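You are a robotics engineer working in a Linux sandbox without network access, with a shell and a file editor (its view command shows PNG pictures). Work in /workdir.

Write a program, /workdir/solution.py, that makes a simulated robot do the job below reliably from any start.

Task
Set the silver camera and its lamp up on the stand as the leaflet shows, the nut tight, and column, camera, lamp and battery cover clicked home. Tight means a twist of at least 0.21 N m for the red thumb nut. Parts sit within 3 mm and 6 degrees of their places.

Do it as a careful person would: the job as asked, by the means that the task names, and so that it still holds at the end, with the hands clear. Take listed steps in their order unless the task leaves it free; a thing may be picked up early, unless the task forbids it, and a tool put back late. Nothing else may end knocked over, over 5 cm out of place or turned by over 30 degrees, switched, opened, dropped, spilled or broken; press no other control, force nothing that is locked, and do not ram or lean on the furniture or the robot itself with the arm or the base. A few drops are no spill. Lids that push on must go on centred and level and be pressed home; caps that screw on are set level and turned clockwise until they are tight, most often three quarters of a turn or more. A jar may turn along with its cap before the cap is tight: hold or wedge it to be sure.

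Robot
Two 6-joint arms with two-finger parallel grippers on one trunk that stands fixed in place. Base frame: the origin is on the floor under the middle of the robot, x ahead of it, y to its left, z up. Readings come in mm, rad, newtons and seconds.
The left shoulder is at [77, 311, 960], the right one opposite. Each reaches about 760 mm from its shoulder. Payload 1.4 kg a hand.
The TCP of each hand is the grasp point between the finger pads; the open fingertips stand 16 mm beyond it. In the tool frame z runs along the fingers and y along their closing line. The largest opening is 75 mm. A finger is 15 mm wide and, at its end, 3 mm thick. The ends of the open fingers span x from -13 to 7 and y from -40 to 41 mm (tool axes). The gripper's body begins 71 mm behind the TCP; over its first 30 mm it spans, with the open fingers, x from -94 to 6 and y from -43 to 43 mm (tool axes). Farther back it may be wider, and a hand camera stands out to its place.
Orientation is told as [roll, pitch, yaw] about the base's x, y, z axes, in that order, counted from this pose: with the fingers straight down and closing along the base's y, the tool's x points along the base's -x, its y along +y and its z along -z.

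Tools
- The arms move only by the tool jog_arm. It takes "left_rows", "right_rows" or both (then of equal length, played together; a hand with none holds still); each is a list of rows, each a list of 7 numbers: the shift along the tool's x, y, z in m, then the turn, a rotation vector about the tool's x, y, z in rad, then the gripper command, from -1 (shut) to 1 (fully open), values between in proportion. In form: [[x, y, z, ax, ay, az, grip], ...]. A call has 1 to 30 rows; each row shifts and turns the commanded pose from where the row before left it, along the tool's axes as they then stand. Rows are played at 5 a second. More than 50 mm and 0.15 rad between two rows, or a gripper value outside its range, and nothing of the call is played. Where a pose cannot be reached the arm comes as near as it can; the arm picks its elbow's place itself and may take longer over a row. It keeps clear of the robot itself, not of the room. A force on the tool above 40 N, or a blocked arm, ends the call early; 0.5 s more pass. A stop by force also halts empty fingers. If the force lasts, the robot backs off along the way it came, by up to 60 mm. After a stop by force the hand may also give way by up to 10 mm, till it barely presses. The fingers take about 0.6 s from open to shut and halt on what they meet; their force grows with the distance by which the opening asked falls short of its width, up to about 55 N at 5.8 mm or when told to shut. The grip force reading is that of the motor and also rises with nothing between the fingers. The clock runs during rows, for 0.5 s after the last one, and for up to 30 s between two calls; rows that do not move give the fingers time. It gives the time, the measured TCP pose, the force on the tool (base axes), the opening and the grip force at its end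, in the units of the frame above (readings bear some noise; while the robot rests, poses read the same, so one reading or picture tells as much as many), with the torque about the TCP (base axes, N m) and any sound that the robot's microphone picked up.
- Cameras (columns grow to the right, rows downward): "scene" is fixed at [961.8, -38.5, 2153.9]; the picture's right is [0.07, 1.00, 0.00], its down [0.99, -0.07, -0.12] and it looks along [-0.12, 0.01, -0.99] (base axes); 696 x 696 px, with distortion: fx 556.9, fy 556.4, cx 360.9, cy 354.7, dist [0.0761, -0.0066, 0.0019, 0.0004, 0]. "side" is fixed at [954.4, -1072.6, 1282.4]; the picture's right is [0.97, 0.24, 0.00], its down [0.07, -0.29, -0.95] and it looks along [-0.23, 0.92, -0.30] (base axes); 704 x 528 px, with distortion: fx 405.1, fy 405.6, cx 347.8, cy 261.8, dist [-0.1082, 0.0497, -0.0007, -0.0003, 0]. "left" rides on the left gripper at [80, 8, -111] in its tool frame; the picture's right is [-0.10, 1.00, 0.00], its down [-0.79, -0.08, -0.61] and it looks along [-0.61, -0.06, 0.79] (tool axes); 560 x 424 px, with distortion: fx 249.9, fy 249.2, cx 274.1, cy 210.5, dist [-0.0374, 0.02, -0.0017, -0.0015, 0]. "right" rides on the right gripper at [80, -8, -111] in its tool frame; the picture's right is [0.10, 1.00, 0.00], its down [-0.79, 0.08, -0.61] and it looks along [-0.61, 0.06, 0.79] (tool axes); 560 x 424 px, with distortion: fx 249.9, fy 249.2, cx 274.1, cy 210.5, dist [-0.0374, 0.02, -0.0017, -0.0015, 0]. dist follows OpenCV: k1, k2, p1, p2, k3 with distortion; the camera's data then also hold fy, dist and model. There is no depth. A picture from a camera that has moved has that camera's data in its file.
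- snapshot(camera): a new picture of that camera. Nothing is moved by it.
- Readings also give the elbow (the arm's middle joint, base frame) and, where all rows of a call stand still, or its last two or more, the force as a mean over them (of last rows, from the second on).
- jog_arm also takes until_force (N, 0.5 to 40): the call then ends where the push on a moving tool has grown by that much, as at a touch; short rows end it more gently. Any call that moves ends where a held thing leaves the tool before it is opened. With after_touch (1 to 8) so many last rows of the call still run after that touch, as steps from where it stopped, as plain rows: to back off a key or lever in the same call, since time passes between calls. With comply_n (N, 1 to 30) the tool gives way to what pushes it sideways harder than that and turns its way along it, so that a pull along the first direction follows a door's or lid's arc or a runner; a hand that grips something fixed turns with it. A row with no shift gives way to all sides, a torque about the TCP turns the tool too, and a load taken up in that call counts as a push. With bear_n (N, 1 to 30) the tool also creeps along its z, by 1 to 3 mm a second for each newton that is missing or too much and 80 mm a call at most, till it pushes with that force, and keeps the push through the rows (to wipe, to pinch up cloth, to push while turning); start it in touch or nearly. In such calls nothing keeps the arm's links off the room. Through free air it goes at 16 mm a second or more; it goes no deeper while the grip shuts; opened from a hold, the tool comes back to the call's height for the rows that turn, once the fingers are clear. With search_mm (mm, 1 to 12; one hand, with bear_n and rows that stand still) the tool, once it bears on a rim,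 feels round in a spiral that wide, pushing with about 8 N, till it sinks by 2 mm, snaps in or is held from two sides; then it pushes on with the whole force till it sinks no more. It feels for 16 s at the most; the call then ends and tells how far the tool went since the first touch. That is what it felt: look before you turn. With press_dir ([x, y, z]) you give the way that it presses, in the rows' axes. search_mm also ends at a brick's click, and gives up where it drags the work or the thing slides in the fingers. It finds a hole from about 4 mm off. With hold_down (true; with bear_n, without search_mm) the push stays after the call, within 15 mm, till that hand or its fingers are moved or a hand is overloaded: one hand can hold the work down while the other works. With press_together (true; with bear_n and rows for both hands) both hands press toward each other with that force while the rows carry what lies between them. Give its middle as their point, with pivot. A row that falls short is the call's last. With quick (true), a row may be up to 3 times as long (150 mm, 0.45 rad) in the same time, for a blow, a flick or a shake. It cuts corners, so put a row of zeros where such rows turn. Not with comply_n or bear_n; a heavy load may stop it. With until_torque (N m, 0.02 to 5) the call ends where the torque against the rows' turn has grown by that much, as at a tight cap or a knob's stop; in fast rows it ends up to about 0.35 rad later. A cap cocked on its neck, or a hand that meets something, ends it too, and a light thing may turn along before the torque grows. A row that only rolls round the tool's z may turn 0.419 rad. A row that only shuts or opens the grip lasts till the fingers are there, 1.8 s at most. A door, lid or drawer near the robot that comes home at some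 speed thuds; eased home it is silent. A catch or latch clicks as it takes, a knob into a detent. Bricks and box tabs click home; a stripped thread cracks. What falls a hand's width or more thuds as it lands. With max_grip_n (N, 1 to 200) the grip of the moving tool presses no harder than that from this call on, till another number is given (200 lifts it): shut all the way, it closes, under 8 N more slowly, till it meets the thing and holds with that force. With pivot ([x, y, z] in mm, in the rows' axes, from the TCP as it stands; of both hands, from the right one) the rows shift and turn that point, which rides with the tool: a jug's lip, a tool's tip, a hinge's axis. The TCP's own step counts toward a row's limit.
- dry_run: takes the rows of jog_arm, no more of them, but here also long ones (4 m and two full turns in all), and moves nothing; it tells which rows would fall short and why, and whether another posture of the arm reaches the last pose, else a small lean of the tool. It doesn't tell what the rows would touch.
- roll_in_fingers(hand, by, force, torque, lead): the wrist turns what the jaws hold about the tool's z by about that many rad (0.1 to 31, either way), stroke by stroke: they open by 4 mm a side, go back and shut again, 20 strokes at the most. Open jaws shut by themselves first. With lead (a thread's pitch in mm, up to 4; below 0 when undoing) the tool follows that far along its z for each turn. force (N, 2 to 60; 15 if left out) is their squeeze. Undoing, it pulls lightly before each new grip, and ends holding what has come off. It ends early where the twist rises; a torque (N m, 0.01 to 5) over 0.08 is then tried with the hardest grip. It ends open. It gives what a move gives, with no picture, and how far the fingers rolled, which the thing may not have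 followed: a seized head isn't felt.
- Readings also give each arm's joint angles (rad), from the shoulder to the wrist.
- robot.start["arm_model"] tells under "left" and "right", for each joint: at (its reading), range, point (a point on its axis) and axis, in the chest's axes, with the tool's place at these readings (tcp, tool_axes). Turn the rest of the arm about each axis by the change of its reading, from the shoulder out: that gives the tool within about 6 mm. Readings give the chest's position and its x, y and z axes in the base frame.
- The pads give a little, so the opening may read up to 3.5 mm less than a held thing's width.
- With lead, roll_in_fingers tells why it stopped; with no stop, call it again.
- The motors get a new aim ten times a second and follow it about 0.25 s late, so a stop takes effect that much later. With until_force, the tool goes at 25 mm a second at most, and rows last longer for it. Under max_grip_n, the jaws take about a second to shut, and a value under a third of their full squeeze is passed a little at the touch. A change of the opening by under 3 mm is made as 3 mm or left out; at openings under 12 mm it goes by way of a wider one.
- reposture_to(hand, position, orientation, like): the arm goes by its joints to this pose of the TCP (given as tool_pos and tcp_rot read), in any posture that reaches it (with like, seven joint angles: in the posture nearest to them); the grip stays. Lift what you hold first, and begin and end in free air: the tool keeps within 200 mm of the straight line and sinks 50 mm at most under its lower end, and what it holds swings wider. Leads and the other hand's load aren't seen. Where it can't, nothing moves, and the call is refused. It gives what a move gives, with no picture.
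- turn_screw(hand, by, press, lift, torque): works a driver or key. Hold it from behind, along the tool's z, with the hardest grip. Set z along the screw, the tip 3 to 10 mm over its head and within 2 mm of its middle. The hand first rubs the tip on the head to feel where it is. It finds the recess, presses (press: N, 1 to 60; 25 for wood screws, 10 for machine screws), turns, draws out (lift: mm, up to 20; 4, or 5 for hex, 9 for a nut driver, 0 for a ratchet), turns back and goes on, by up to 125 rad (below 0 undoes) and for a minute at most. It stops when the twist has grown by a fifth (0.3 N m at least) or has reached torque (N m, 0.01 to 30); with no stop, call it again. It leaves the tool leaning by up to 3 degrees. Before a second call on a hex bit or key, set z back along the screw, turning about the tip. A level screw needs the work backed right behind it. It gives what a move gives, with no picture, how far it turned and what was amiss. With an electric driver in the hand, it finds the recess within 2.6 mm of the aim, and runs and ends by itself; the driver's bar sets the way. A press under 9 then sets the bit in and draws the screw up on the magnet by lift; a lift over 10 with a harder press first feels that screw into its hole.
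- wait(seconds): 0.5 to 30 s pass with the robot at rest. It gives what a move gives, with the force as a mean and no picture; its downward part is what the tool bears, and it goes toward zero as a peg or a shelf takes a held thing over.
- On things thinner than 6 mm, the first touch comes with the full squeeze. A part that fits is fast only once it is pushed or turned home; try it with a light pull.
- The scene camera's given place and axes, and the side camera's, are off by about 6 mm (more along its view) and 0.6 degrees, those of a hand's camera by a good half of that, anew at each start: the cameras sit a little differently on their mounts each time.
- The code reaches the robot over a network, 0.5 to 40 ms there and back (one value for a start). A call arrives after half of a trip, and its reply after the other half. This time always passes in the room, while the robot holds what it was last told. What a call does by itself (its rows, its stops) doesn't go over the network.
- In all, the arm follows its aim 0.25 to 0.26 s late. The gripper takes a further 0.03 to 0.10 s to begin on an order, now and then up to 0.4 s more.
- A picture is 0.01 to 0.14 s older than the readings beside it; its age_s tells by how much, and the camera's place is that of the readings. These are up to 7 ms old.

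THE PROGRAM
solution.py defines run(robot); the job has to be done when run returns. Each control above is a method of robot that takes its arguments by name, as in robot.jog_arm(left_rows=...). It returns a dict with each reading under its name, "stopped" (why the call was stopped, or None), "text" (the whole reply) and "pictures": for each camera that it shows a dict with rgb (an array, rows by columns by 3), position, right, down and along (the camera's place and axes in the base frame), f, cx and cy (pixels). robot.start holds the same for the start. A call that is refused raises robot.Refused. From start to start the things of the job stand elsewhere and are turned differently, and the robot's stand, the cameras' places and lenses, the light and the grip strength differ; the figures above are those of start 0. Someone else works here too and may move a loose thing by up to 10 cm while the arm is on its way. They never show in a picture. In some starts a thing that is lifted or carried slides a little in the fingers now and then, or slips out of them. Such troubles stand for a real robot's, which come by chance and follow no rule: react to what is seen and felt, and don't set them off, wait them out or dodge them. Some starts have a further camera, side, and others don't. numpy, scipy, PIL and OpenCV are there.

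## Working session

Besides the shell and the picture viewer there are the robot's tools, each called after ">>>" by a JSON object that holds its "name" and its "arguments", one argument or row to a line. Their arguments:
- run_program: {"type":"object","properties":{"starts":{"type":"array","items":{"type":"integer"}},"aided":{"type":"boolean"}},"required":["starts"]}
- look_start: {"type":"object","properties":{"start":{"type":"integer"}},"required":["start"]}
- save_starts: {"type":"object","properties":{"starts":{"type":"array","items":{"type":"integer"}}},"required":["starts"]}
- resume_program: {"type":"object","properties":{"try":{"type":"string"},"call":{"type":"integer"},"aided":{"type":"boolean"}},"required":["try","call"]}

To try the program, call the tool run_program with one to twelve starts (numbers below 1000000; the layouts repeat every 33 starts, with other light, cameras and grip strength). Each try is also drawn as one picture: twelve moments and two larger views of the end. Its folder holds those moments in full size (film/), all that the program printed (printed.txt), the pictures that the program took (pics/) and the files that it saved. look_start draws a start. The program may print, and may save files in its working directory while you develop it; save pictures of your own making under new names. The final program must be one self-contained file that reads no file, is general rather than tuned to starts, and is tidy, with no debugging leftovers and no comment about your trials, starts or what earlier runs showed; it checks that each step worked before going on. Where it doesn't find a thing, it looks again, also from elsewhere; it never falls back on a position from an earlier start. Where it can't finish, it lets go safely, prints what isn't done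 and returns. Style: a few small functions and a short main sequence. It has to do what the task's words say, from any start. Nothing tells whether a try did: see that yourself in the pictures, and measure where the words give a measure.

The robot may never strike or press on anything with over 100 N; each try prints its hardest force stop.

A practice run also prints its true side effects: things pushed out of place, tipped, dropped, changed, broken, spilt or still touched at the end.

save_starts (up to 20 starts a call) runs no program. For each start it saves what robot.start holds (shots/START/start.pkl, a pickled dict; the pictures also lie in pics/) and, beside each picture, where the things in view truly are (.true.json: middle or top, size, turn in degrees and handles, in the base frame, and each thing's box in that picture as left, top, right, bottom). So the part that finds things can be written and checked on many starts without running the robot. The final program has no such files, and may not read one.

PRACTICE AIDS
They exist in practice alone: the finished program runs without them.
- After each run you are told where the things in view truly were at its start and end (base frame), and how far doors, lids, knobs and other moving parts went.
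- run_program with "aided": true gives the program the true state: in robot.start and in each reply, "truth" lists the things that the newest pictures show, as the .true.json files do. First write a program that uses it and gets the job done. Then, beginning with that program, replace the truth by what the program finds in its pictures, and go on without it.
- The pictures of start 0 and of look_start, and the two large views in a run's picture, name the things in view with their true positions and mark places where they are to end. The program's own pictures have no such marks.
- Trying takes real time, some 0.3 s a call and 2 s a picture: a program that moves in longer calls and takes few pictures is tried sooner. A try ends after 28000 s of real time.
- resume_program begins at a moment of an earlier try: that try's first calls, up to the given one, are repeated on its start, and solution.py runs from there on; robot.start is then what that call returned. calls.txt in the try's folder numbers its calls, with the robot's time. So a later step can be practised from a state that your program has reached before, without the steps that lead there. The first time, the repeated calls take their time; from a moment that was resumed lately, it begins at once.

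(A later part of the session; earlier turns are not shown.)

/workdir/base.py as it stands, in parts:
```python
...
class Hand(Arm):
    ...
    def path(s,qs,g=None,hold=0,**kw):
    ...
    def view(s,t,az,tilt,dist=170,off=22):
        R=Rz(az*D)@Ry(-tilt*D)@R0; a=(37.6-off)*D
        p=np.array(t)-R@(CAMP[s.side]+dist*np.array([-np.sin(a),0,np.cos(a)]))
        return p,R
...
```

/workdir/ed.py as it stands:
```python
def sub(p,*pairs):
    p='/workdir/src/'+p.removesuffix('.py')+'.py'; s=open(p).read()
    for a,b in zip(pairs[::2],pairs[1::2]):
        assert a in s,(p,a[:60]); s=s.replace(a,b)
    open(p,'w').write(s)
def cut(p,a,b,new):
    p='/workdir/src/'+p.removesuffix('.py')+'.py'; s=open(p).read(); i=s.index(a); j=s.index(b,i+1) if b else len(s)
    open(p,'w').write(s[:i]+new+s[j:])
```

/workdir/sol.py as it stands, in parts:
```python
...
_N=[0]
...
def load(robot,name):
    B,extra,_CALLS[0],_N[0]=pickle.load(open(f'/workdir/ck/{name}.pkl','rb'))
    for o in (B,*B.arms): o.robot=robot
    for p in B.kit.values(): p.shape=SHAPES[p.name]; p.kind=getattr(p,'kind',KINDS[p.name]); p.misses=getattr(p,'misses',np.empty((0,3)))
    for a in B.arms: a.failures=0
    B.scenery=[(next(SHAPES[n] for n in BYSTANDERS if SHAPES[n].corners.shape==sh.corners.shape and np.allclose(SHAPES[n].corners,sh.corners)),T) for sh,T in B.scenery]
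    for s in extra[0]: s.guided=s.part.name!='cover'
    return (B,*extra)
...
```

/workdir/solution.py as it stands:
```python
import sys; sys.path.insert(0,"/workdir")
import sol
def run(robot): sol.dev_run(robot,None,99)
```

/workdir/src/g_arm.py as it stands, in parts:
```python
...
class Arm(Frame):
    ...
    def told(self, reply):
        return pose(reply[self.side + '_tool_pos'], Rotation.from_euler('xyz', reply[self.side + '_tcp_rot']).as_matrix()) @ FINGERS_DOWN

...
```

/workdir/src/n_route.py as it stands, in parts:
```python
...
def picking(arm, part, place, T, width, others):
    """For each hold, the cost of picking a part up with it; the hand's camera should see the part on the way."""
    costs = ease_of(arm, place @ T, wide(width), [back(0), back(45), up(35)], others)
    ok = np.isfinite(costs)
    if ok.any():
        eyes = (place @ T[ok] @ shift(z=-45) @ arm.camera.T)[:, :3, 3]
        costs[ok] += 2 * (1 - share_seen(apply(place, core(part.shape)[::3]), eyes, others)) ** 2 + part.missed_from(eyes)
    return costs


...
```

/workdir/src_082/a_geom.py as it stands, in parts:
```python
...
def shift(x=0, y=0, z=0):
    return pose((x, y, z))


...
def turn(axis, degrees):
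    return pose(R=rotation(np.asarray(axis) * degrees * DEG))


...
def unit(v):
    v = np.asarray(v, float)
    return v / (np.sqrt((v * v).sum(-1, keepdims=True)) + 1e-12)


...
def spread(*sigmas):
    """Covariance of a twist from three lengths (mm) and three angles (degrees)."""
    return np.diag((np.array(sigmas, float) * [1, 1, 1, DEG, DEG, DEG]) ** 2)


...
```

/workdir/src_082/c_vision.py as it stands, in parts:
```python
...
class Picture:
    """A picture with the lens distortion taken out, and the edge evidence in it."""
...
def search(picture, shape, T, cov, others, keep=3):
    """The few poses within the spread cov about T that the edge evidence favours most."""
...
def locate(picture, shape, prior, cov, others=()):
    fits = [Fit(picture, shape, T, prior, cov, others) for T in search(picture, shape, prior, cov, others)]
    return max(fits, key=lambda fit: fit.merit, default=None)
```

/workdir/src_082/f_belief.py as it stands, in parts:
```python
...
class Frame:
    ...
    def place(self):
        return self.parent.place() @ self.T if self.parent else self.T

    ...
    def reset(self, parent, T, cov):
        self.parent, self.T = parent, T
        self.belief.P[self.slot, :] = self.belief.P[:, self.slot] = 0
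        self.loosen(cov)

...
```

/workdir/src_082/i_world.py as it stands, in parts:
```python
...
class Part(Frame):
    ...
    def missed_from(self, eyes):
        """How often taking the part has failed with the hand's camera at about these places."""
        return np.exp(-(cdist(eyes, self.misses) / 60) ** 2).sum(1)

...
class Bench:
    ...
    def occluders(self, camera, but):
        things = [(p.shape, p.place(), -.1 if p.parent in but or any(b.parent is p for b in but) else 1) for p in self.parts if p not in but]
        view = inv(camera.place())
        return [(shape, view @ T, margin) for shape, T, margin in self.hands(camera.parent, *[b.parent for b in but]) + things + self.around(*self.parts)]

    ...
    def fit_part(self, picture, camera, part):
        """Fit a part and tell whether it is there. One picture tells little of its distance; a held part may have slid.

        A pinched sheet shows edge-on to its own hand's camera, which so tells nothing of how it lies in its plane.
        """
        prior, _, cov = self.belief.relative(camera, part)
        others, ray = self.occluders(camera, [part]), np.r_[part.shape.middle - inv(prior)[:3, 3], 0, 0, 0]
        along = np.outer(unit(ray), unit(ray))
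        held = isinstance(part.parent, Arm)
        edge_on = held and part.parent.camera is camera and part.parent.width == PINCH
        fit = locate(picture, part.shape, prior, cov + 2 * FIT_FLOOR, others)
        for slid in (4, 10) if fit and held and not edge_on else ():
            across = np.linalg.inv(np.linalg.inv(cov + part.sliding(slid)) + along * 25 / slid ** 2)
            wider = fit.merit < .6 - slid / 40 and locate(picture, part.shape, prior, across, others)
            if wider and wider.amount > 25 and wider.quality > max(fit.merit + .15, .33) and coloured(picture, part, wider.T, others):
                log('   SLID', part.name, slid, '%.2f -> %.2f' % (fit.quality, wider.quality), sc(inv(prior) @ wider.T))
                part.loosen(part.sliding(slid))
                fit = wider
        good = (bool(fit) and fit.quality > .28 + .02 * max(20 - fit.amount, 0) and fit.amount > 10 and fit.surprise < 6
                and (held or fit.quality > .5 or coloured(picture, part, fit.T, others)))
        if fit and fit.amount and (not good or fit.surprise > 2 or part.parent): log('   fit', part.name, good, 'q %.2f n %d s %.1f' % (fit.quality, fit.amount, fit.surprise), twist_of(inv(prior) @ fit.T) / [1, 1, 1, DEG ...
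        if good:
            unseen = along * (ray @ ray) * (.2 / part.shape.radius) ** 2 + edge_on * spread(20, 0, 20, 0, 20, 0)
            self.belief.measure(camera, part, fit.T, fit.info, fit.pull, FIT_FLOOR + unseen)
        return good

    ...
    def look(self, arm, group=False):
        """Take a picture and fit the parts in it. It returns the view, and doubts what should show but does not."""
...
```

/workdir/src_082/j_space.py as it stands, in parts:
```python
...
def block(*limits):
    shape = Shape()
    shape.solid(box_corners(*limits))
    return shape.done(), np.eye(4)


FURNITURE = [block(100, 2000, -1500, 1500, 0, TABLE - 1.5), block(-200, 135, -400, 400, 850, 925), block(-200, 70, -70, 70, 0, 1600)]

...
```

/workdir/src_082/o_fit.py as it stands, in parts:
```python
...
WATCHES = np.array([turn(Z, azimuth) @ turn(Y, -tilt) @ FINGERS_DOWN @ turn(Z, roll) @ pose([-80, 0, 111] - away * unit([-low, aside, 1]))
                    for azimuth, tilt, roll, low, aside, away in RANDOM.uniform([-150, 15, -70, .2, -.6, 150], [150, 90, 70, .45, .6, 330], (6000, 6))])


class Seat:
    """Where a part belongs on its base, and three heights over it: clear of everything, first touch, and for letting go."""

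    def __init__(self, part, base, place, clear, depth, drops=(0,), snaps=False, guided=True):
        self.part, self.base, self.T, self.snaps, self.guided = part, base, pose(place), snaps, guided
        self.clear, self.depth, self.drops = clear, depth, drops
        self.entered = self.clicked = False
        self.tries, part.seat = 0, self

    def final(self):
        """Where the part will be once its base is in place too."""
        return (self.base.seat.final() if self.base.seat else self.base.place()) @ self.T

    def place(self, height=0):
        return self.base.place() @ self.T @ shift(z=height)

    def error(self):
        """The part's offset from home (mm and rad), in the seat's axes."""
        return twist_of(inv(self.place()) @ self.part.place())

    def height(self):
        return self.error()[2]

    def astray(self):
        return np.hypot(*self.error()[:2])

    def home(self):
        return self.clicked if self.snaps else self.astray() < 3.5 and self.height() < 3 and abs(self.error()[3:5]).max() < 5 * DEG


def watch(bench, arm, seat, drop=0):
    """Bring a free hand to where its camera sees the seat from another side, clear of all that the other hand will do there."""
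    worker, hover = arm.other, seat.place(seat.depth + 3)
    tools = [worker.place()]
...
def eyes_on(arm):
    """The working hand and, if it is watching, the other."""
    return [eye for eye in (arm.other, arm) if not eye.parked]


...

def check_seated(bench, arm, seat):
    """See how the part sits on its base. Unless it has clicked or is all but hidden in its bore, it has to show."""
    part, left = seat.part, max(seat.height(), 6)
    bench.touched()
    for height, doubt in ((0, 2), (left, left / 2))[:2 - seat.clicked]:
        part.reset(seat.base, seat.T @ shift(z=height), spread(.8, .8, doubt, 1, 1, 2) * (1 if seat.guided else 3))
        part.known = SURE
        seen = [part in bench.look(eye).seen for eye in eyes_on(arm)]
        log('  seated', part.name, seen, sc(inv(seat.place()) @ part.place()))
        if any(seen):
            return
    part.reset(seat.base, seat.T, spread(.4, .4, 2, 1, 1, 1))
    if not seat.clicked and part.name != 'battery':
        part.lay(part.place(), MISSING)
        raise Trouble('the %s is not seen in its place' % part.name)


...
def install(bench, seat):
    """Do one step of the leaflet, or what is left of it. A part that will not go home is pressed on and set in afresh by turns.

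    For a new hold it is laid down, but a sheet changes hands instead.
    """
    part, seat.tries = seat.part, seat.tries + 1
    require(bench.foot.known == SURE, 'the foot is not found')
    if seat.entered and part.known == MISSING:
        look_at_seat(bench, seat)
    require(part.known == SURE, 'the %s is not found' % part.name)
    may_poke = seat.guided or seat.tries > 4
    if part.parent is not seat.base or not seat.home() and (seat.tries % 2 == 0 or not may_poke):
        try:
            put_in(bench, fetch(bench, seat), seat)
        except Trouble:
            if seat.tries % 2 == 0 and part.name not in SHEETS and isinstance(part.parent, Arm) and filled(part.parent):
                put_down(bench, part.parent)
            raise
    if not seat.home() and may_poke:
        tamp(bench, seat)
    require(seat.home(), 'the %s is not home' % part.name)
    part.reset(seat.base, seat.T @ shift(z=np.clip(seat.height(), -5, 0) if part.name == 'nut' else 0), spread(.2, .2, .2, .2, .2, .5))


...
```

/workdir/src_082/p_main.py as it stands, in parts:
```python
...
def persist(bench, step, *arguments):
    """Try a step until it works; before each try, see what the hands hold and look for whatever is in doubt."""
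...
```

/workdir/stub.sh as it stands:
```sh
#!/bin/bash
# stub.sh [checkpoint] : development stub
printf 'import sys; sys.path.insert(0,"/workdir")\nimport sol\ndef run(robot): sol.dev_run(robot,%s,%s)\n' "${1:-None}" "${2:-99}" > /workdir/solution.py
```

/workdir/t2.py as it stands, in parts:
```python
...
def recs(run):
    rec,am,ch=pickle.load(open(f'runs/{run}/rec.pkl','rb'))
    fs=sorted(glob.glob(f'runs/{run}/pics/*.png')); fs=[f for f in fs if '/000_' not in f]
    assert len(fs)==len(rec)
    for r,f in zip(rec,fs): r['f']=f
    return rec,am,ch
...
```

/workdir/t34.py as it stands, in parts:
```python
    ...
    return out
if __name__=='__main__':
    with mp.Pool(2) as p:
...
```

```bash
cd /workdir && python - <<'E'
from ed import *
sub('i_world','''        A pinched sheet shows edge-on to its own hand's camera, which so tells nothing of how it lies in its plane.
''','''        A held sheet that shows edge-on, as a pinched one does to its own hand's camera, tells nothing of how it lies in its plane.
''',
'''        edge_on = held and part.parent.camera is camera and part.parent.width == PINCH
''','''        edge_on = held and part.name in SHEETS and (abs(unit(ray)[1]) < .25 or part.parent.camera is camera and part.parent.width == PINCH)
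''')
sub('j_space','block(-200, 135, -400, 400, 850, 925)','block(-200, 148, -400, 400, 838, 936)')
sub('n_route','+ part.missed_from(eyes)','+ part.missed_from(eyes) ** 3')
E
grep -n "missed_from\|misses" src/*.py; grep -n "class View" -A40 src/h_find.py; grep -n "def showing" -A14 src/h_find.py; ls runs/088_start166/pics | head; ls runs/088_start166 | head -5; grep -n "CHECKPOINT\|seated\|SLID" runs/088_start166/log.txt | tail -12; ls runs | tail -40 | tr '\n' ' '
```

```text
src/i_world.py:14:        self.known, self.seat, self.misses = MISSING, None, np.empty((0, 3))
src/i_world.py:22:    def missed_from(self, eyes):
src/i_world.py:24:        return np.exp(-(cdist(eyes, self.misses) / 60) ** 2).sum(1)
src/l_moves.py:62:            seen |= root.known == SURE and any(p is part or p.root() is subject or part.missed_from([view.eye])[0] > .7 for p in view.seen)
src/l_moves.py:163:            part.known, part.misses = ROUGH, np.r_[part.misses, [eye]]
src/n_route.py:22:        costs[ok] += 2 * (1 - share_seen(apply(place, core(part.shape)[::3]), eyes, others)) ** 2 + part.missed_from(eyes) ** 3
src/n_route.py:199:    ways = ways_askew(bench, part, part.place(), obstacles(bench, part)) if len(part.misses) < 2 else []
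3:class View:
4-    """A picture, the camera's place when it was taken, and the hands that were then in the way (room frame)."""
5-
6-    def __init__(self, picture, place, hands):
7-        self.picture, self.eye, self.T, self.hands = picture, place[:3, 3], inv(place), hands
8-
9-    def pixels(self, points):
10-        return self.picture.project(apply(self.T, points))
11-
12-    def near(self, area):
13-        """The part of an area that lies close enough to be searched."""
14-        reach = max(330, self.eye[2] - TABLE)
15-        return np.clip(np.repeat(self.eye[:2], 2) + [-reach, reach] * 2, np.repeat(area[::2], 2), np.repeat(area[1::2], 2))
16-
17-    def shows(self, points, others, border=3):
18-        seen = self.picture.inside(self.pixels(points), border)
19-        for shape, T, margin in self.hands + others:
20-            seen[seen] = ~shape.hides(apply(inv(T), self.eye), apply(inv(T), points[seen]), margin)
21-        return seen
22-
23-    def locate(self, shape, T, cov, others):
24-        return locate(self.picture, shape, self.T @ T, cov, [(s, self.T @ place, margin) for s, place, margin in self.hands + others])
25-
26-
27-def core(shape):
28-    """Points inside a shape's main solid."""
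29-    corners = shape.solids[0][1]
30-    ends = corners[np.linspace(0, len(corners) - 1, 16).astype(int)] - corners.mean(0)
31-    return corners.mean(0) + np.r_[ends * .85, ends[::2] * .45]
32-
33-
34-def carry(poses, points):
35-    return (poses[:, :3].reshape(-1, 4) @ np.c_[points, np.ones(len(points))].T.astype(poses.dtype)).reshape(-1, 3, len(points)).transpose(0, 2, 1)
36-
37-
38-def colour_match(picture, shape, tone, poses):
39-    share = picture.pick(picture.tone(tone), picture.project(carry(poses, core(shape)))).mean(1)
40-    return np.minimum(share + .35, 1)
41-
42-
43-def edge_match(picture, shape, poses, blur, count):
119:def showing(view, shape, fit):
120-    """Next to 1 if a fit rests on most of the shape's outline, less if much of it is hidden."""
121-    return min(fit.amount / Outline(view.picture, shape, fit.T).weight.sum() + .3, 1)
122-
123-
124-def rate(view, kind, shape, T, cov, others):
125-    """The score and the pose of the thing's best fit near T."""
126-    fit = view.locate(shape, T, cov, others)
127-    if not (fit and fit.amount):
128-        return 0, T
129-    return fit.merit * showing(view, shape, fit) * colour_match(view.picture, shape, kind.tone, fit.T[None])[0], inv(view.T) @ fit.T
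130-
131-
132-def find(view, kind, shape, area, others, ghosts=()):
133-    """Scores and poses for the thing in one view, the best first, but none at the poses that have proved wrong."""
000_left.json
000_left.png
000_right.json
000_right.png
000_scene.json
000_scene.png
000_side.json
000_side.png
001_scene.json
001_scene.png
calls.txt
film
film.png
log.txt
o001.jpg
818:  seated cover [True, True] [-0.2 2.7 0.3 0.3 -0.3 -0.1]
819:CHECKPOINT 088_166_8 call 738
865:   SLID filter 4 0.48 -> 0.70 [-0.3 0.3 1.3 0.3 0.2 -0.5]
913:  seated filter [True, True] [0.5 0.1 1.4 0.5 0.3 0.4]
914:CHECKPOINT 088_166_9 call 788
979:   SLID diffuser 4 0.44 -> 0.60 [0.7 2.0 -2.4 0.1 -0.2 -2.4]
1088:   SLID diffuser 4 0.43 -> 0.61 [-0.2 0.4 0.7 -0.4 0.2 -2.5]
1107:   SLID diffuser 4 0.39 -> 0.61 [-0.4 2.1 0.8 0.0 0.4 -3.1]
1148:  seated diffuser [True, True] [-0.2 -0.7 -0.5 0.9 -0.7 1.6]
1149:CHECKPOINT 088_166_10 call 943
1270:   SLID camera 10 0.32 -> 0.52 [-2.6 -0.1 1.3 -0.9 1.2 -0.2]
1294:  seated camera [True, False] [0.1 0.3 0.5 -0.5 -0.1 2.5]
071_start144 072_start140 073_start140 074_start140 075_start140 076_start140 077_start140 078_start140 079_start140 080_start115 081_start116 082_start145 082_start146 082_start147 082_start148 082_start149 082_start150 083_start151 083_start152 083_start153 083_start154 083_start155 083_start156 084_start119 085_start119 086_start146 086_start150 086_start152 087_start157 087_start158 087_start159 087_start160 087_start164 087_start185 088_start161 088_start162 088_start163 088_start165 088_start166 088_start167 
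```

```bash
cd /workdir && (time python t33.py > t33_new.txt 2>&1) 2> t33_time.txt & sleep 1; echo started
```

```text
started
```

```bash
cd /workdir && cat > t36.py <<'E'
import sol,sys,multiprocessing as mp,glob,json,re,os
from sol import *
from PIL import Image
sol.log=lambda *a:None
STRAYS=[np.eye(4)]+[shift(y=y)@turn(Z,a) for y,a in ((4,7.5),(4,-7.5),(-4,7.5),(-4,-7.5),(8,0),(-8,0))]
def pics(run,N):
    fs=sorted(f for f in glob.glob(f'runs/{run}/pics/*.png') if re.search(r'_(left|right)\.png',f) and not os.path.basename(f).startswith('000_'))
    fs=sorted(fs,key=lambda f:int(os.path.basename(f).split('_')[0]))
    out=[]
    for f in fs[N-2:N]:
        d=json.load(open(f[:-4]+'.json')); d['rgb']=np.array(Image.open(f).convert('RGB')); out.append((f,d))
    return out,len(fs)
def one(name):
    try:
        r,s,k=name.split('_'); B,seats,k0=load(None,name); N=sol._N[0]
        ps,total=pics(f'{r}_start{s}',N)
        seat=seats[int(k)-2]; part=seat.part; out=name+' '+part.name
        tot=np.zeros(len(STRAYS))
        for f,d in ps:
            arm=B.left if 'left' in f else B.right
            pic=Picture(d)
            if np.linalg.norm(pic.told[:3,3]-arm.camera.place()[:3,3])>25: out+=' (moved)'; continue
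            others=B.occluders(arm.camera,[part]); view=inv(arm.camera.place())
            fits=[locate(pic,part.shape,view@seat.place()@S,spread(.8,.5,1.5,1,1,.7),others) for S in STRAYS]
            sc_=np.array([f.amount*(f.merit) if f else 0 for f in fits]); tot+=sc_
            out+=' | %.2f n%d '%(fits[0].merit,fits[0].amount)+' '.join('%.2f'%(f.merit if f else 0) for f in fits[1:]) if fits[0] else ' | none'
        return out+'  => %.0f vs %.0f %s'%(tot[0],tot[1:].max(),'STRAY' if tot[1:].max()>tot[0] else '')
    except Exception as e: return name+' ERR '+repr(e)[:100]
if __name__=='__main__':
    names=[os.path.basename(f)[:-4] for f in sorted(glob.glob('ck/*_9.pkl')+glob.glob('ck/*_10.pkl'))]
    names=[n for n in names if n[:3] in sys.argv[1:]]
    with mp.Pool(3) as p:
        for o in p.imap(one,names): print(o,flush=True)
E
time python t36.py 088 087 086 071 067 066 065; nproc
```

```text
065_111_10 diffuser | 0.49 n71 0.42 0.30 0.29 0.40 0.11 0.24 | 0.60 n132 0.51 0.51 0.34 0.39 0.48 0.27  => 113 vs 99 
065_111_9 filter | 0.70 n48 0.55 0.41 0.54 0.60 0.00 0.27 | 0.58 n128 0.51 0.51 0.47 0.51 0.79 0.52  => 108 vs 124 STRAY
065_112_10 diffuser | 0.47 n55 0.41 0.37 0.22 0.37 0.23 0.35 | 0.65 n65 0.34 0.37 0.20 0.38 0.24 0.22  => 69 vs 63 
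065_112_9 filter | 0.38 n28 0.24 0.20 0.17 0.23 0.00 0.13 | 0.62 n71 0.51 0.47 0.51 0.41 0.55 0.49  => 55 vs 53 
065_113_10 diffuser | 0.73 n39 0.41 0.48 0.20 0.23 0.38 0.17 | 0.58 n145 0.47 0.50 0.38 0.38 0.61 0.33  => 112 vs 98 
065_113_9 filter | 0.46 n32 0.36 0.29 0.24 0.30 0.00 0.16 | 0.57 n123 0.52 0.46 0.43 0.44 0.79 0.49  => 85 vs 70 
065_114_10 diffuser | 0.66 n76 0.45 0.42 0.28 0.58 0.27 0.28 | 0.66 n132 0.47 0.45 0.32 0.33 0.55 0.41  => 139 vs 107 
065_114_9 filter | 0.56 n50 0.39 0.71 0.18 0.34 0.00 0.13 | 0.73 n112 0.47 0.40 0.38 0.36 0.37 0.45  => 110 vs 62 
065_115_10 diffuser | 0.67 n51 0.36 0.31 0.27 0.32 0.35 0.35 | 0.75 n64 0.35 0.26 0.25 0.30 0.30 0.28  => 83 vs 61 
065_115_9 filter | 0.81 n26 0.37 0.45 0.36 0.58 0.00 0.04 | 0.64 n122 0.53 0.48 0.40 0.40 0.46 0.47  => 100 vs 67 
065_116_10 diffuser | 0.46 n69 0.25 0.31 0.31 0.23 0.29 0.19 | 0.54 n52 0.36 0.31 0.32 0.34 0.33 0.23  => 60 vs 71 STRAY
065_116_9 filter | 0.49 n31 0.36 0.38 0.24 0.19 0.00 0.07 | 0.62 n116 0.51 0.51 0.41 0.43 0.52 0.47  => 88 vs 64 
066_117_10 diffuser (moved) (moved)  => 0 vs 0 
066_117_9 filter (moved) (moved)  => 0 vs 0 
066_118_10 diffuser | 0.72 n38 0.57 0.47 0.39 0.12 0.36 0.35 | 0.62 n115 0.53 0.50 0.42 0.42 0.66 0.33  => 100 vs 106 STRAY
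066_118_9 filter | 0.64 n25 0.53 0.50 0.08 0.30 0.00 0.01 | 0.47 n127 0.51 0.51 0.45 0.47 0.80 0.50  => 76 vs 77 STRAY
066_119_10 diffuser | 0.53 n79 0.30 0.34 0.57 0.21 0.10 0.36 | 0.68 n142 0.51 0.52 0.44 0.44 0.64 0.30  => 139 vs 136 
066_119_9 filter | 0.60 n41 0.34 0.21 0.26 0.23 0.08 0.23 | 0.55 n116 0.50 0.51 0.48 0.45 0.61 0.44  => 89 vs 71 
066_120_10 diffuser | 0.53 n137 0.47 0.38 0.31 0.30 0.45 0.30 | 0.68 n54 0.38 0.30 0.20 0.34 0.15 0.26  => 109 vs 96 
066_120_9 filter | 0.80 n25 0.44 0.44 0.24 0.43 0.00 0.24 | 0.54 n121 0.50 0.48 0.44 0.44 0.86 0.50  => 86 vs 77 
066_121_10 diffuser (moved) (moved)  => 0 vs 0 
066_121_9 filter (moved) (moved)  => 0 vs 0 
066_122_10 diffuser (moved) | 0.53 n160 0.49 0.51 0.36 0.36 0.53 0.35  => 86 vs 82 
066_122_9 filter (moved) (moved)  => 0 vs 0 
067_119_10 diffuser | 0.47 n48 0.33 0.26 0.29 0.39 0.32 0.15 | 0.68 n136 0.52 0.50 0.43 0.44 0.63 0.28  => 115 vs 117 STRAY
067_119_9 filter | 0.61 n47 0.30 0.31 0.28 0.40 0.45 0.19 | 0.62 n123 0.53 0.51 0.46 0.45 0.43 0.44  => 105 vs 78 
067_123_10 diffuser | 0.80 n47 0.40 0.35 0.28 0.26 0.18 0.18 | 0.69 n147 0.47 0.46 0.35 0.36 0.51 0.42  => 141 vs 104 
067_123_9 filter | 0.58 n46 0.36 0.40 0.35 0.17 0.00 0.07 | 0.57 n129 0.50 0.53 0.44 0.44 0.71 0.46  => 101 vs 70 
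067_124_10 diffuser | 0.47 n194 0.38 0.45 0.30 0.27 0.52 0.31 | 0.56 n56 0.52 0.44 0.15 0.12 0.26 0.17  => 124 vs 102 
067_124_9 filter | 0.69 n36 0.50 0.40 0.31 0.37 0.00 0.11 | 0.43 n124 0.48 0.44 0.37 0.39 0.41 0.38  => 79 vs 63 
067_125_10 diffuser | 0.66 n103 0.46 0.50 0.52 0.23 0.41 0.56 | 0.61 n146 0.56 0.57 0.41 0.43 0.75 0.30  => 158 vs 129 
067_125_9 filter | 0.49 n35 0.46 0.25 0.27 0.39 0.00 0.33 | 0.57 n120 0.48 0.49 0.45 0.42 0.58 0.40  => 86 vs 66 
067_126_10 diffuser (moved) | 0.67 n148 0.47 0.46 0.38 0.39 0.48 0.35  => 99 vs 78 
067_126_9 filter | 0.65 n25 0.44 0.55 0.07 0.37 0.00 0.11 | 0.47 n125 0.47 0.49 0.42 0.42 0.51 0.39  => 76 vs 66 
067_127_10 diffuser | 0.68 n97 0.45 0.42 0.50 0.31 0.19 0.45 | 0.73 n142 0.53 0.51 0.40 0.43 0.53 0.40  => 170 vs 153 
067_127_9 filter | 0.73 n25 0.69 0.51 0.34 0.39 0.00 0.30 | 0.73 n119 0.51 0.45 0.39 0.40 0.50 0.50  => 106 vs 73 
071_139_10 diffuser | 0.73 n95 0.36 0.43 0.38 0.26 0.21 0.26 | 0.52 n154 0.45 0.44 0.35 0.37 0.65 0.28  => 150 vs 115 
071_139_9 filter | 0.51 n36 0.61 0.32 0.40 0.45 0.00 0.35 | 0.60 n131 0.49 0.50 0.43 0.46 0.77 0.51  => 97 vs 83 
071_140_9 filter | 0.65 n40 0.42 0.38 0.30 0.16 0.45 0.15 | 0.46 n129 0.50 0.51 0.43 0.43 0.80 0.48  => 86 vs 74 
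071_141_10 diffuser | 0.73 n103 0.54 0.51 0.38 0.32 0.36 0.27 | 0.64 n147 0.47 0.48 0.37 0.38 0.61 0.29  => 170 vs 108 
071_141_9 filter | 0.54 n42 0.30 0.29 0.17 0.21 0.36 0.09 | 0.50 n123 0.46 0.49 0.44 0.42 0.50 0.43  => 85 vs 69 
071_142_10 diffuser | 0.69 n125 0.23 0.34 0.32 0.22 0.20 0.30 | 0.74 n136 0.50 0.52 0.41 0.43 0.66 0.39  => 187 vs 138 
071_142_9 filter | 0.72 n37 0.26 0.44 0.24 0.22 0.30 0.18 | 0.67 n119 0.56 0.51 0.44 0.42 0.40 0.49  => 106 vs 72 
071_143_10 diffuser | 0.55 n60 0.24 0.44 0.43 0.17 0.15 0.38 | 0.72 n149 0.55 0.51 0.43 0.43 0.66 0.34  => 140 vs 113 
071_143_9 filter (moved) | 0.57 n128 0.52 0.52 0.45 0.44 0.76 0.45  => 73 vs 60 
071_144_10 diffuser | 0.72 n40 0.48 0.63 0.17 0.40 0.08 0.16 | 0.58 n128 0.52 0.49 0.35 0.38 0.67 0.26  => 103 vs 87 
071_144_9 filter | 0.57 n24 0.42 0.35 0.18 0.25 0.00 0.01 | 0.54 n129 0.54 0.52 0.45 0.48 0.80 0.44  => 84 vs 77 
086_146_10 diffuser | 0.79 n39 0.43 0.43 0.22 0.13 0.29 0.18 | 0.58 n148 0.47 0.41 0.37 0.40 0.70 0.29  => 117 vs 92 
086_146_9 filter | 0.58 n32 0.33 0.35 0.24 0.43 0.00 0.07 | 0.58 n127 0.51 0.52 0.48 0.47 0.77 0.54  => 93 vs 77 
086_150_10 diffuser | 0.30 n72 0.43 0.33 0.47 0.40 0.20 0.48 | 0.47 n158 0.37 0.47 0.36 0.48 0.61 0.29  => 97 vs 134 STRAY
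086_150_9 filter | 0.69 n37 0.29 0.28 0.21 0.30 0.35 0.17 | 0.57 n133 0.54 0.54 0.46 0.48 0.79 0.50  => 103 vs 84 
086_152_10 diffuser | 0.63 n75 0.30 0.42 0.40 0.26 0.12 0.28 | 0.66 n145 0.51 0.50 0.39 0.42 0.52 0.34  => 144 vs 127 
086_152_9 filter | 0.71 n25 0.56 0.52 0.06 0.30 0.00 0.09 | 0.42 n122 0.49 0.52 0.45 0.45 0.60 0.45  => 70 vs 73 STRAY
087_157_10 diffuser | 0.74 n42 0.55 0.53 0.35 0.26 0.32 0.29 | 0.62 n103 0.47 0.47 0.39 0.44 0.76 0.32  => 95 vs 112 STRAY
087_157_9 filter | 0.65 n29 0.43 0.42 0.31 0.13 0.00 0.24 | 0.54 n125 0.51 0.45 0.44 0.43 0.61 0.45  => 87 vs 66 
087_158_10 diffuser | 0.60 n106 0.31 0.38 0.44 0.26 0.20 0.37 | 0.65 n152 0.57 0.57 0.42 0.44 0.69 0.29  => 163 vs 138 
087_158_9 filter | 0.40 n21 0.13 0.33 0.26 0.26 0.00 0.08 | 0.56 n124 0.49 0.51 0.48 0.44 0.76 0.44  => 79 vs 68 
087_159_10 diffuser | 0.36 n105 0.31 0.28 0.39 0.29 0.10 0.29 | 0.69 n145 0.52 0.49 0.41 0.42 0.58 0.36  => 138 vs 143 STRAY
087_159_9 filter | 0.77 n26 0.44 0.58 0.40 0.58 0.00 0.05 | 0.62 n127 0.48 0.50 0.42 0.43 0.53 0.44  => 98 vs 74 
087_160_10 diffuser | 0.62 n77 0.18 0.45 0.44 0.31 0.17 0.33 | 0.67 n134 0.49 0.45 0.37 0.37 0.55 0.35  => 138 vs 117 
087_160_9 filter | 0.27 n38 0.14 0.25 0.10 0.23 0.00 0.12 | 0.68 n113 0.48 0.46 0.37 0.38 0.40 0.47  => 88 vs 60 
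087_164_10 diffuser | 0.78 n40 0.38 0.45 0.27 0.16 0.37 0.22 | 0.69 n141 0.49 0.43 0.37 0.36 0.56 0.42  => 129 vs 98 
087_164_9 filter | 0.41 n28 0.21 0.34 0.22 0.28 0.00 0.03 | 0.38 n123 0.47 0.50 0.45 0.42 0.56 0.43  => 59 vs 67 STRAY
087_185_10 diffuser | 0.72 n89 0.70 0.60 0.56 0.33 0.52 0.34 | 0.64 n148 0.47 0.50 0.40 0.42 0.59 0.36  => 159 vs 133 
087_185_9 filter | 0.54 n25 0.45 0.45 0.07 0.29 0.00 0.07 | 0.36 n127 0.45 0.43 0.38 0.39 0.74 0.39  => 60 vs 67 STRAY
088_161_10 diffuser | 0.58 n41 0.32 0.33 0.27 0.19 0.17 0.32 | 0.56 n153 0.48 0.50 0.38 0.42 0.67 0.31  => 109 vs 106 
088_161_9 filter | 0.48 n29 0.29 0.41 0.21 0.30 0.00 0.30 | 0.60 n121 0.52 0.51 0.45 0.42 0.65 0.44  => 87 vs 69 
088_162_10 diffuser | 0.60 n63 0.60 0.49 0.47 0.18 0.22 0.40 | 0.58 n147 0.52 0.52 0.38 0.40 0.66 0.28  => 124 vs 105 
088_162_9 filter | 0.61 n36 0.37 0.19 0.23 0.28 0.06 0.17 | 0.46 n118 0.51 0.51 0.44 0.42 0.79 0.43  => 77 vs 66 
088_163_10 diffuser | 0.72 n111 0.36 0.43 0.55 0.28 0.36 0.43 | 0.54 n159 0.47 0.45 0.37 0.35 0.61 0.34  => 166 vs 160 
088_163_9 filter (moved) | 0.53 n128 0.46 0.45 0.40 0.41 0.52 0.41  => 68 vs 57 
088_165_10 diffuser | 0.48 n55 0.32 0.22 0.20 0.29 0.04 0.20 | 0.52 n125 0.48 0.46 0.29 0.40 0.66 0.30  => 92 vs 110 STRAY
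088_165_9 filter | 0.48 n39 0.36 0.30 0.26 0.24 0.00 0.16 | 0.40 n104 0.42 0.44 0.39 0.43 0.66 0.46  => 61 vs 60 
088_166_10 diffuser | 0.31 n46 0.46 0.33 0.66 0.40 0.27 0.47 | 0.47 n128 0.49 0.43 0.57 0.27 0.57 0.40  => 75 vs 181 STRAY
088_166_9 filter | 0.55 n42 0.27 0.11 0.22 0.23 0.32 0.14 | 0.57 n130 0.48 0.51 0.43 0.45 0.77 0.51  => 97 vs 78 
088_167_10 diffuser | 0.51 n62 0.32 0.29 0.37 0.55 0.18 0.33 | 0.51 n119 0.51 0.50 0.33 0.43 0.60 0.28  => 93 vs 101 STRAY
088_167_9 filter | 0.48 n44 0.33 0.15 0.37 0.55 0.01 0.24 | 0.60 n118 0.52 0.52 0.48 0.46 0.62 0.45  => 92 vs 81 
2
real	2m45.098s
user	1m45.709s
sys	0m1.224s
```

```bash
cd /workdir && sed -n 45,205p src/l_moves.py; cat t33_new.txt; sed -n 1130,1150p runs/088_start166/log.txt
```

```text
def settle_in_fingers(arm, part, hold):
    """The pads have centred and squared the part; it rides on the hand from now on."""
    slip = twist_of(inv(part.place() @ hold) @ arm.place()) * [1, 0, 1, 0, 1, 0]
    T = inv(hold @ expand(slip))
    part.reset(arm, T, np.zeros((6, 6)))
    part.loosen(part.sliding(1.2) + spread(.3, .3, .3, .8, .8, .8) * (arm.width != PINCH))
    arm.held, arm.failures = part, 0


def must_see(bench, part, *arms):
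    """Look at a part that is about to be touched. If it does not show it has to be looked for from elsewhere; after that its neighbours will do."""
    root = part.root()
    subject = root if root is bench.foot else part
    for _ in range(2):
        seen = doubted = False
        for arm in arms:
            view = bench.look(arm, True)
            seen |= root.known == SURE and any(p is part or p.root() is subject or part.missed_from([view.eye])[0] > .7 for p in view.seen)
            doubted |= root.known != SURE
            root.known = SURE
        if seen:
            return
        for arm in arms:
            arm.doubt(.6)
        part.jostle(4 if subject is part else 1)
    if doubted or not root.parent and subject is not bench.foot:
        (root if doubted else subject).known = ROUGH
    raise Trouble('the %s is not seen where it was' % part.name)


def approach(bench, arm, part, hold, opening):
    """Line the fingers up just short of a part, then slide them in until they are at the hold."""
    def target(short):
        return part.place() @ hold @ shift(z=-short)

    def reach(short, tolerance, tries):
        arm.line(target(short), step=7)
        arm.settle(target(short), tolerance=tolerance, tries=tries)
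        return abs(inv(target(short)) @ arm.place())[:3, 3].max() < 4

    shorts = np.arange(14, 38, 2)
    gaps = clearance(hand_clouds(arm.side, np.array([target(s) for s in shorts]), max(opening - 14, 0)), [(part.shape, part.place())])
    entry, snug = shorts[min((gaps < 4).sum(), len(shorts) - 1)], opening == 75
    sweep = np.linspace(arm.opening, opening, 8)
    if clearance(hand_clouds(arm.side, np.tile(arm.place(), (8, 1, 1)), sweep), obstacles(bench)).min() < 6:
        park(bench, arm)
    arm.set_grip(opening)
    go(bench, arm, arm.solve(target(45))[0])
    for _ in range(3):
        must_see(bench, part, arm)
        reach(entry, (3, 2, 3, 3, 3, 3), 2)
        bench.look(arm)
        hand = hand_clouds(arm.side, target(0)[None], opening)
        if part.root().known != SURE or clearance(hand, hand_obstacles(arm.other.side, arm.other.place(), arm.other.opening))[0] < 1:
            arm.line(target(45), step=10)
            raise Trouble('the %s has moved' % part.name)
        arm.settle(target(entry), tolerance=(2.5, .8, 2.5, 1.5, 2, 1.5) if snug else (3, 2, 3, 3, 3, 3))
        if (not snug or reach(entry - 10, (2.5, 1.5, 2.5, 3, 3, 3), 2)) and reach(0, (1.5, 1.2, 1.3, 2, 2.5, 2.5), 5):
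            log('   at grip', entry, sc(inv(target(0)) @ arm.place()), arm.wrench[:3])
            return
        log('   BLOCKED', sc(inv(target(0)) @ arm.place()), arm.wrench[:3])
        arm.line(target(45), step=10)
        part.jostle(5)
    raise Trouble('the fingers do not get round the %s' % part.name)


def withdraw(arm):
    """Open the fingers a little and draw them back."""
    arm.set_grip(eased(max(arm.width, arm.opening if arm.grip == -1 else 0)))
    arm.line(arm.place() @ shift(z=-40), step=10, hold=2)


def filled(arm):
    """Whether the shut fingers stand as far apart as the thing they should hold is wide."""
    return -4.5 < arm.opening - arm.width < 3.5


def close_on(arm, part, width, force):
    arm.width = width
    arm.close_gently(width)
    arm.set_grip(0, max_grip_n=force)
    log('   gripped', part.name, arm.opening, arm.squeeze, arm.wrench[:3])
    if not filled(arm):
        withdraw(arm)
        part.jostle(5)
        raise Trouble('the fingers missed the %s' % part.name)


def grip(bench, arm, part, hold, width, skew=0):
    """Take a part. For a sheet that lies flat, the fingertips first come down on the table."""
    approach(bench, arm, part, inv(part.place()) @ askew(part.place() @ hold, skew), wide(width + abs(skew) / 2))
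    if part.centre()[2] < TABLE + 3.5:
        arm.bear(up(-4)(arm.place()), np.eye(4), -2 * Z)
    close_on(arm, part, width, 200)
    settle_in_fingers(arm, part, hold)


def check_held(bench, arm):
    """See how the part sits in the fingers; it may have slid or dropped since the last look."""
    part = arm.held
    part.loosen(part.sliding(1))
    if filled(arm) and (part in bench.look(arm).seen or arm.opening > 1.5 or part in bench.look(arm).seen):
        return
    part.lay(part.place(), MISSING)
    arm.held = None
    raise Trouble('the %s has left the fingers' % part.name)


def pick_up(bench, part, hold, skew=0):
    arm = hold.arm
    park(bench, arm.other)
    lift = part.seat.clear if part.parent is part.seat.base else 35
    eye = apply(part.place() @ back(45)(hold.T), arm.camera.T[:3, 3])
    part.jostle(1)
    try:
        grip(bench, arm, part, hold.T, hold.width, skew)
    except Trouble:
        if part.root() is not bench.foot:
            part.known, part.misses = ROUGH, np.r_[part.misses, [eye]]
        raise
    arm.line(shift(z=lift) @ arm.place(), step=5, hold=2)
    check_held(bench, arm)


def let_go(arm, base):
    arm.held.attach(base)
    arm.held = None
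    arm.command([arm.q + arm.neutral()])
    withdraw(arm)


def free_spot(bench, part, hold, extra=(), anyhow=False):
    """A pose on the table (or, anyhow, just over it) for a part so held, clear of the others and of the bracket's rest, or None."""
    x, y, _ = bench.foot.centre()
    others = obstacles(bench, part) + list(extra) + [block(0, x - 80, y - 130, y + 160, 0, TABLE + 14)]
    tilts = [tilt for tilt, _ in KINDS[part.name].rests if abs(tilt[2, :3]).max() > .99]
    tilts += [tilt for tilt, _ in UP + FACES + SIDES + OVERTURNED if anyhow and np.ptp(apply(tilt, part.shape.corners)[:, 2]) < 75]
    for height, tilt in itertools.product((0, 10, 20) if anyhow else (0,), tilts):
        spots = RANDOM.dirichlet([.1] * len(bench.spots), 4000) @ bench.spots + RANDOM.uniform([0, -70], [50, 70], (4000, 2))
        poses = np.array([shift(*spot, height) @ turn(Z, RANDOM.uniform(0, 360)) for spot in spots]) @ resting(part.shape, tilt)
        room = clearance([(PART_CLOUDS[part.name], poses)], others[1:], 70)
        poses, room = poses[room > 15], room[room > 15]
        costs = ease_of(hold.arm, poses @ hold.T, np.full(len(poses), wide(hold.width)), [up(1), back(45), up(35)], others) - room / 30
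        if np.isfinite(costs).any():
            return poses[costs.argmin()]
    return None


def put_down(bench, arm, T=None):
    """Set the held part on the table."""
    part = arm.held
    T = free_spot(bench, part, Hold(arm, inv(part.T), arm.width), anyhow=True) if T is None else T
    require(T is not None, 'no room to put the %s down' % part.name)
    park(bench, arm.other)
    go(bench, arm, arm.solve(up(35)(T) @ inv(part.T))[0])
    bench.look(arm, True)
    arm.line(up(3)(T) @ inv(part.T), step=6)
    arm.settle(up(3)(T), part.T, tolerance=(4, 4, 2, 2, 2, 2), tries=3)
    arm.bear(up(-2)(T), part.T, -2 * Z)
    let_go(arm, None)
    part.lay(T, ROUGH)
0 camera(581,198,z782) now 22 after 2 route [('l', 57), ('r', 32)]
1 
  slide [0.7 0.2 26.3 0.1 0.2 -0.1] [0.0 -0.8 3.2]
  slide [0.0 0.0 9.2 -0.3 -0.2 -0.0] [1.3 0.5 3.0]
  slide [-0.2 -0.0 0.4 -0.0 -0.0 -0.1] [3.2 2.9 5.7]
   fit lamp True q 0.40 n 220 s 2.0 [-0.3 1.6 0.1 0.1 0.0 2.6]
   fit diffuser True q 0.42 n 40 s 1.4 [-0.0 -0.7 -0.2 0.9 0.0 1.2]
   fit nut True q 0.35 n 94 s 0.7 [-0.088 -0.232 0.119 -0.012 -0.026 -0.077]
   fit filter False q 0.26 n 40 s 0.3 [-0.032 0.031 0.038 -0.016 0.003 -0.036]
   fit cover True q 0.54 n 34 s 0.6 [-0.202 0.070 -0.098 -0.013 0.005 0.024]
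   fit bracket False q 0.21 n 29 s 0.4 [0.061 0.130 0.024 0.010 -0.004 -0.025]
  pic o140 call 942
   fit lamp True q 0.46 n 244 s 1.7 [-0.8 0.9 -0.3 0.0 0.2 -0.2]
   fit bracket True q 0.36 n 192 s 3.5 [0.1 1.1 0.9 0.1 0.4 -0.8]
   fit diffuser True q 0.49 n 108 s 0.9 [-0.2 0.1 -0.6 -0.0 -0.8 0.4]
   fit nut True q 0.47 n 63 s 0.4 [-0.026 -0.113 -0.047 0.013 0.005 -0.026]
   fit cover True q 0.73 n 43 s 0.3 [-0.080 -0.008 -0.041 -0.006 -0.019 -0.006]
   fit filter True q 0.47 n 53 s 0.3 [0.040 0.008 -0.051 0.010 0.000 0.027]
   fit column True q 0.87 n 33 s 2.6 [0.8 0.6 -0.1 -0.0 0.1 0.4]
  pic o141 call 943
  seated diffuser [True, True] [-0.2 -0.7 -0.5 0.9 -0.7 1.6]
CHECKPOINT 088_166_10 call 943
==== STEP 10 call 943 10:45:53 MB 624
```

```bash
cd /workdir && python - <<'E'
from ed import *
sub('o_fit','''class Seat:
''','''ASLANT = [shift(y=y) @ turn(Z, angle) for y in (-4, 4) for angle in (-7.5, 7.5)]


class Seat:
''','''(6000, 6))])


ASLANT''','''(6000, 6))])
ASLANT''',
'''        return self.clicked if self.snaps else self.astray() < 3.5 and self.height() < 3 and abs(self.error()[3:5]).max() < 5 * DEG
''','''        return self.clicked if self.snaps else self.astray() < 3.5 and self.height() < 3 and abs(self.error()[3:5]).max() < 5 * DEG

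    def may_poke(self):
        """Whether a push from above is the thing to try."""
        return self.guided and self.astray() < 3.5 or self.tries > 4
''',
'''def check_seated(bench, arm, seat):
''','''def check_slot(bench, seat, views):
    """A sheet may have gone down with one edge outside its slot; note it if the pictures clearly say so."""
    def merit(offset):
        fits = [locate(view.picture, seat.part.shape, inv(eye.camera.place()) @ seat.place() @ offset, spread(.8, .5, 1.5, 1, 1, .7),
                       bench.occluders(eye.camera, [seat.part])) for eye, view in views.items()]
        return sum(fit.merit for fit in fits if fit)

    offset = max(ASLANT, key=merit)
    log('  slot', '%.2f vs %.2f' % (merit(np.eye(4)), merit(offset)))
    if merit(offset) > merit(np.eye(4)) + .25:
        seat.part.reset(seat.base, seat.T @ offset, spread(.8, .2, 1.5, 1, 1, .5))


def check_seated(bench, arm, seat):
''',
'''        seen = [part in bench.look(eye).seen for eye in eyes_on(arm)]
        log('  seated', part.name, seen, sc(inv(seat.place()) @ part.place()))
        if any(seen):
            return
''','''        views = {eye: bench.look(eye) for eye in eyes_on(arm)}
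        log('  seated', part.name, [part in view.seen for view in views.values()], sc(inv(seat.place()) @ part.place()))
        if any(part in view.seen for view in views.values()):
            if part.name in SHEETS and seat.home():
                check_slot(bench, seat, views)
            return
''',
'''    may_poke = seat.guided or seat.tries > 4
    if part.parent is not seat.base or not seat.home() and (seat.tries % 2 == 0 or not may_poke):
''','''    if part.parent is not seat.base or not seat.home() and (seat.tries % 2 == 0 or not seat.may_poke()):
''',
'''    if not seat.home() and may_poke:
''','''    if not seat.home() and seat.may_poke():
''')
E
cat > HOOK <<'E'
arm=B.right if B.right.other.parked==False else B.left
check_seated(B,B.right,seats[8])
log('HOME',seats[8].home(), sc(inv(seats[8].place())@seats[8].part.place()))
persist(B,install,seats[8])
E
./stub.sh "'088_166_10'" 9; grep -n "ROUTE diffuser" runs/088_start166/log.txt; cat t33_new.txt
```

```text
916:ROUTE diffuser 1.05 right 21 [0.0 3.0 86.0] [0.0 0.8 -0.6]
0 camera(581,198,z782) now 22 after 2 route [('l', 57), ('r', 32)]
1 
2 battery(631,-340,z785) now 19 after 23 route [('r', 14)]; camera(579,78,z782) now 2 after 6 route [('l', 57), ('r', 32)]
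3 
```

>>> {"name": "resume_program", "arguments": {
  "try": "088_start166",
  "call": 943
}}

```text
start 166: the program ran to its end; ended at 1595 s after 68 calls; force stops 0; side effects: none; picture: runs/089_start166/film.png
truly, at the start (base frame, mm): photo stand foot middle [527.0, 48.0, 782.0], turned -92.0 degrees; camera bracket middle [385.0, 112.0, 782.0], turned -90.0 degrees; green battery middle [557.0, -115.0, 785.0], turned -173.0 degrees; green battery middle [438.0, -43.0, 785.0], turned 59.0 degrees; amber filter middle [373.0, -135.0, 807.0], turned -84.0 degrees; white diffuser middle [386.0, -224.0, 816.0], turned -84.0 degrees; square column middle [452.0, -111.0, 831.0], turned -84.0 degrees; red thumb nut middle [351.0, 323.0, 768.0], turned -83.0 degrees; silver camera middle [532.0, 220.0, 782.0], turned 7.0 degrees; black photo lamp middle [431.0, 281.0, 795.0], turned -100.0 degrees; blue battery cover middle [348.0, 414.0, 766.0], turned -109.0 degrees; bracket rest middle [385.0, 112.0, 767.0], turned -90.0 degrees; blue washing bowl middle [540.0, -430.0, 801.0], turned 0.0 degrees; camera parts holder middle [414.0, -176.0, 771.0], turned -84.0 degrees; photo stand leaflet middle [605.0, 528.0, 893.0], turned -48.0 degrees
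truly, at the end (base frame, mm): photo stand foot middle [527.0, 48.0, 782.0], turned -92.0 degrees; camera bracket middle [527.0, 48.0, 891.0], turned -90.0 degrees; green battery middle [527.0, 3.0, 944.0], turned 166.0 degrees; green battery middle [528.0, -27.0, 944.0], turned 90.0 degrees; amber filter middle [507.0, -12.0, 938.0], turned -89.0 degrees; white diffuser middle [500.0, -13.0, 946.0], turned -89.0 degrees; square column middle [527.0, 48.0, 837.0], turned -92.0 degrees; red thumb nut middle [527.0, 48.0, 900.0], turned -37.0 degrees; silver camera middle [532.0, 220.0, 782.0], turned 7.0 degrees; black photo lamp middle [519.0, -12.0, 926.0], turned -89.0 degrees; blue battery cover middle [528.0, -12.0, 968.0], turned -88.0 degrees; camera parts holder middle [414.0, -175.0, 771.0], turned -83.0 degrees; bracket rest middle [385.0, 112.0, 767.0], turned -90.0 degrees; blue washing bowl middle [540.0, -430.0, 801.0], turned 0.0 degrees; photo stand leaflet middle [605.0, 528.0, 893.0], turned -48.0 degrees
```

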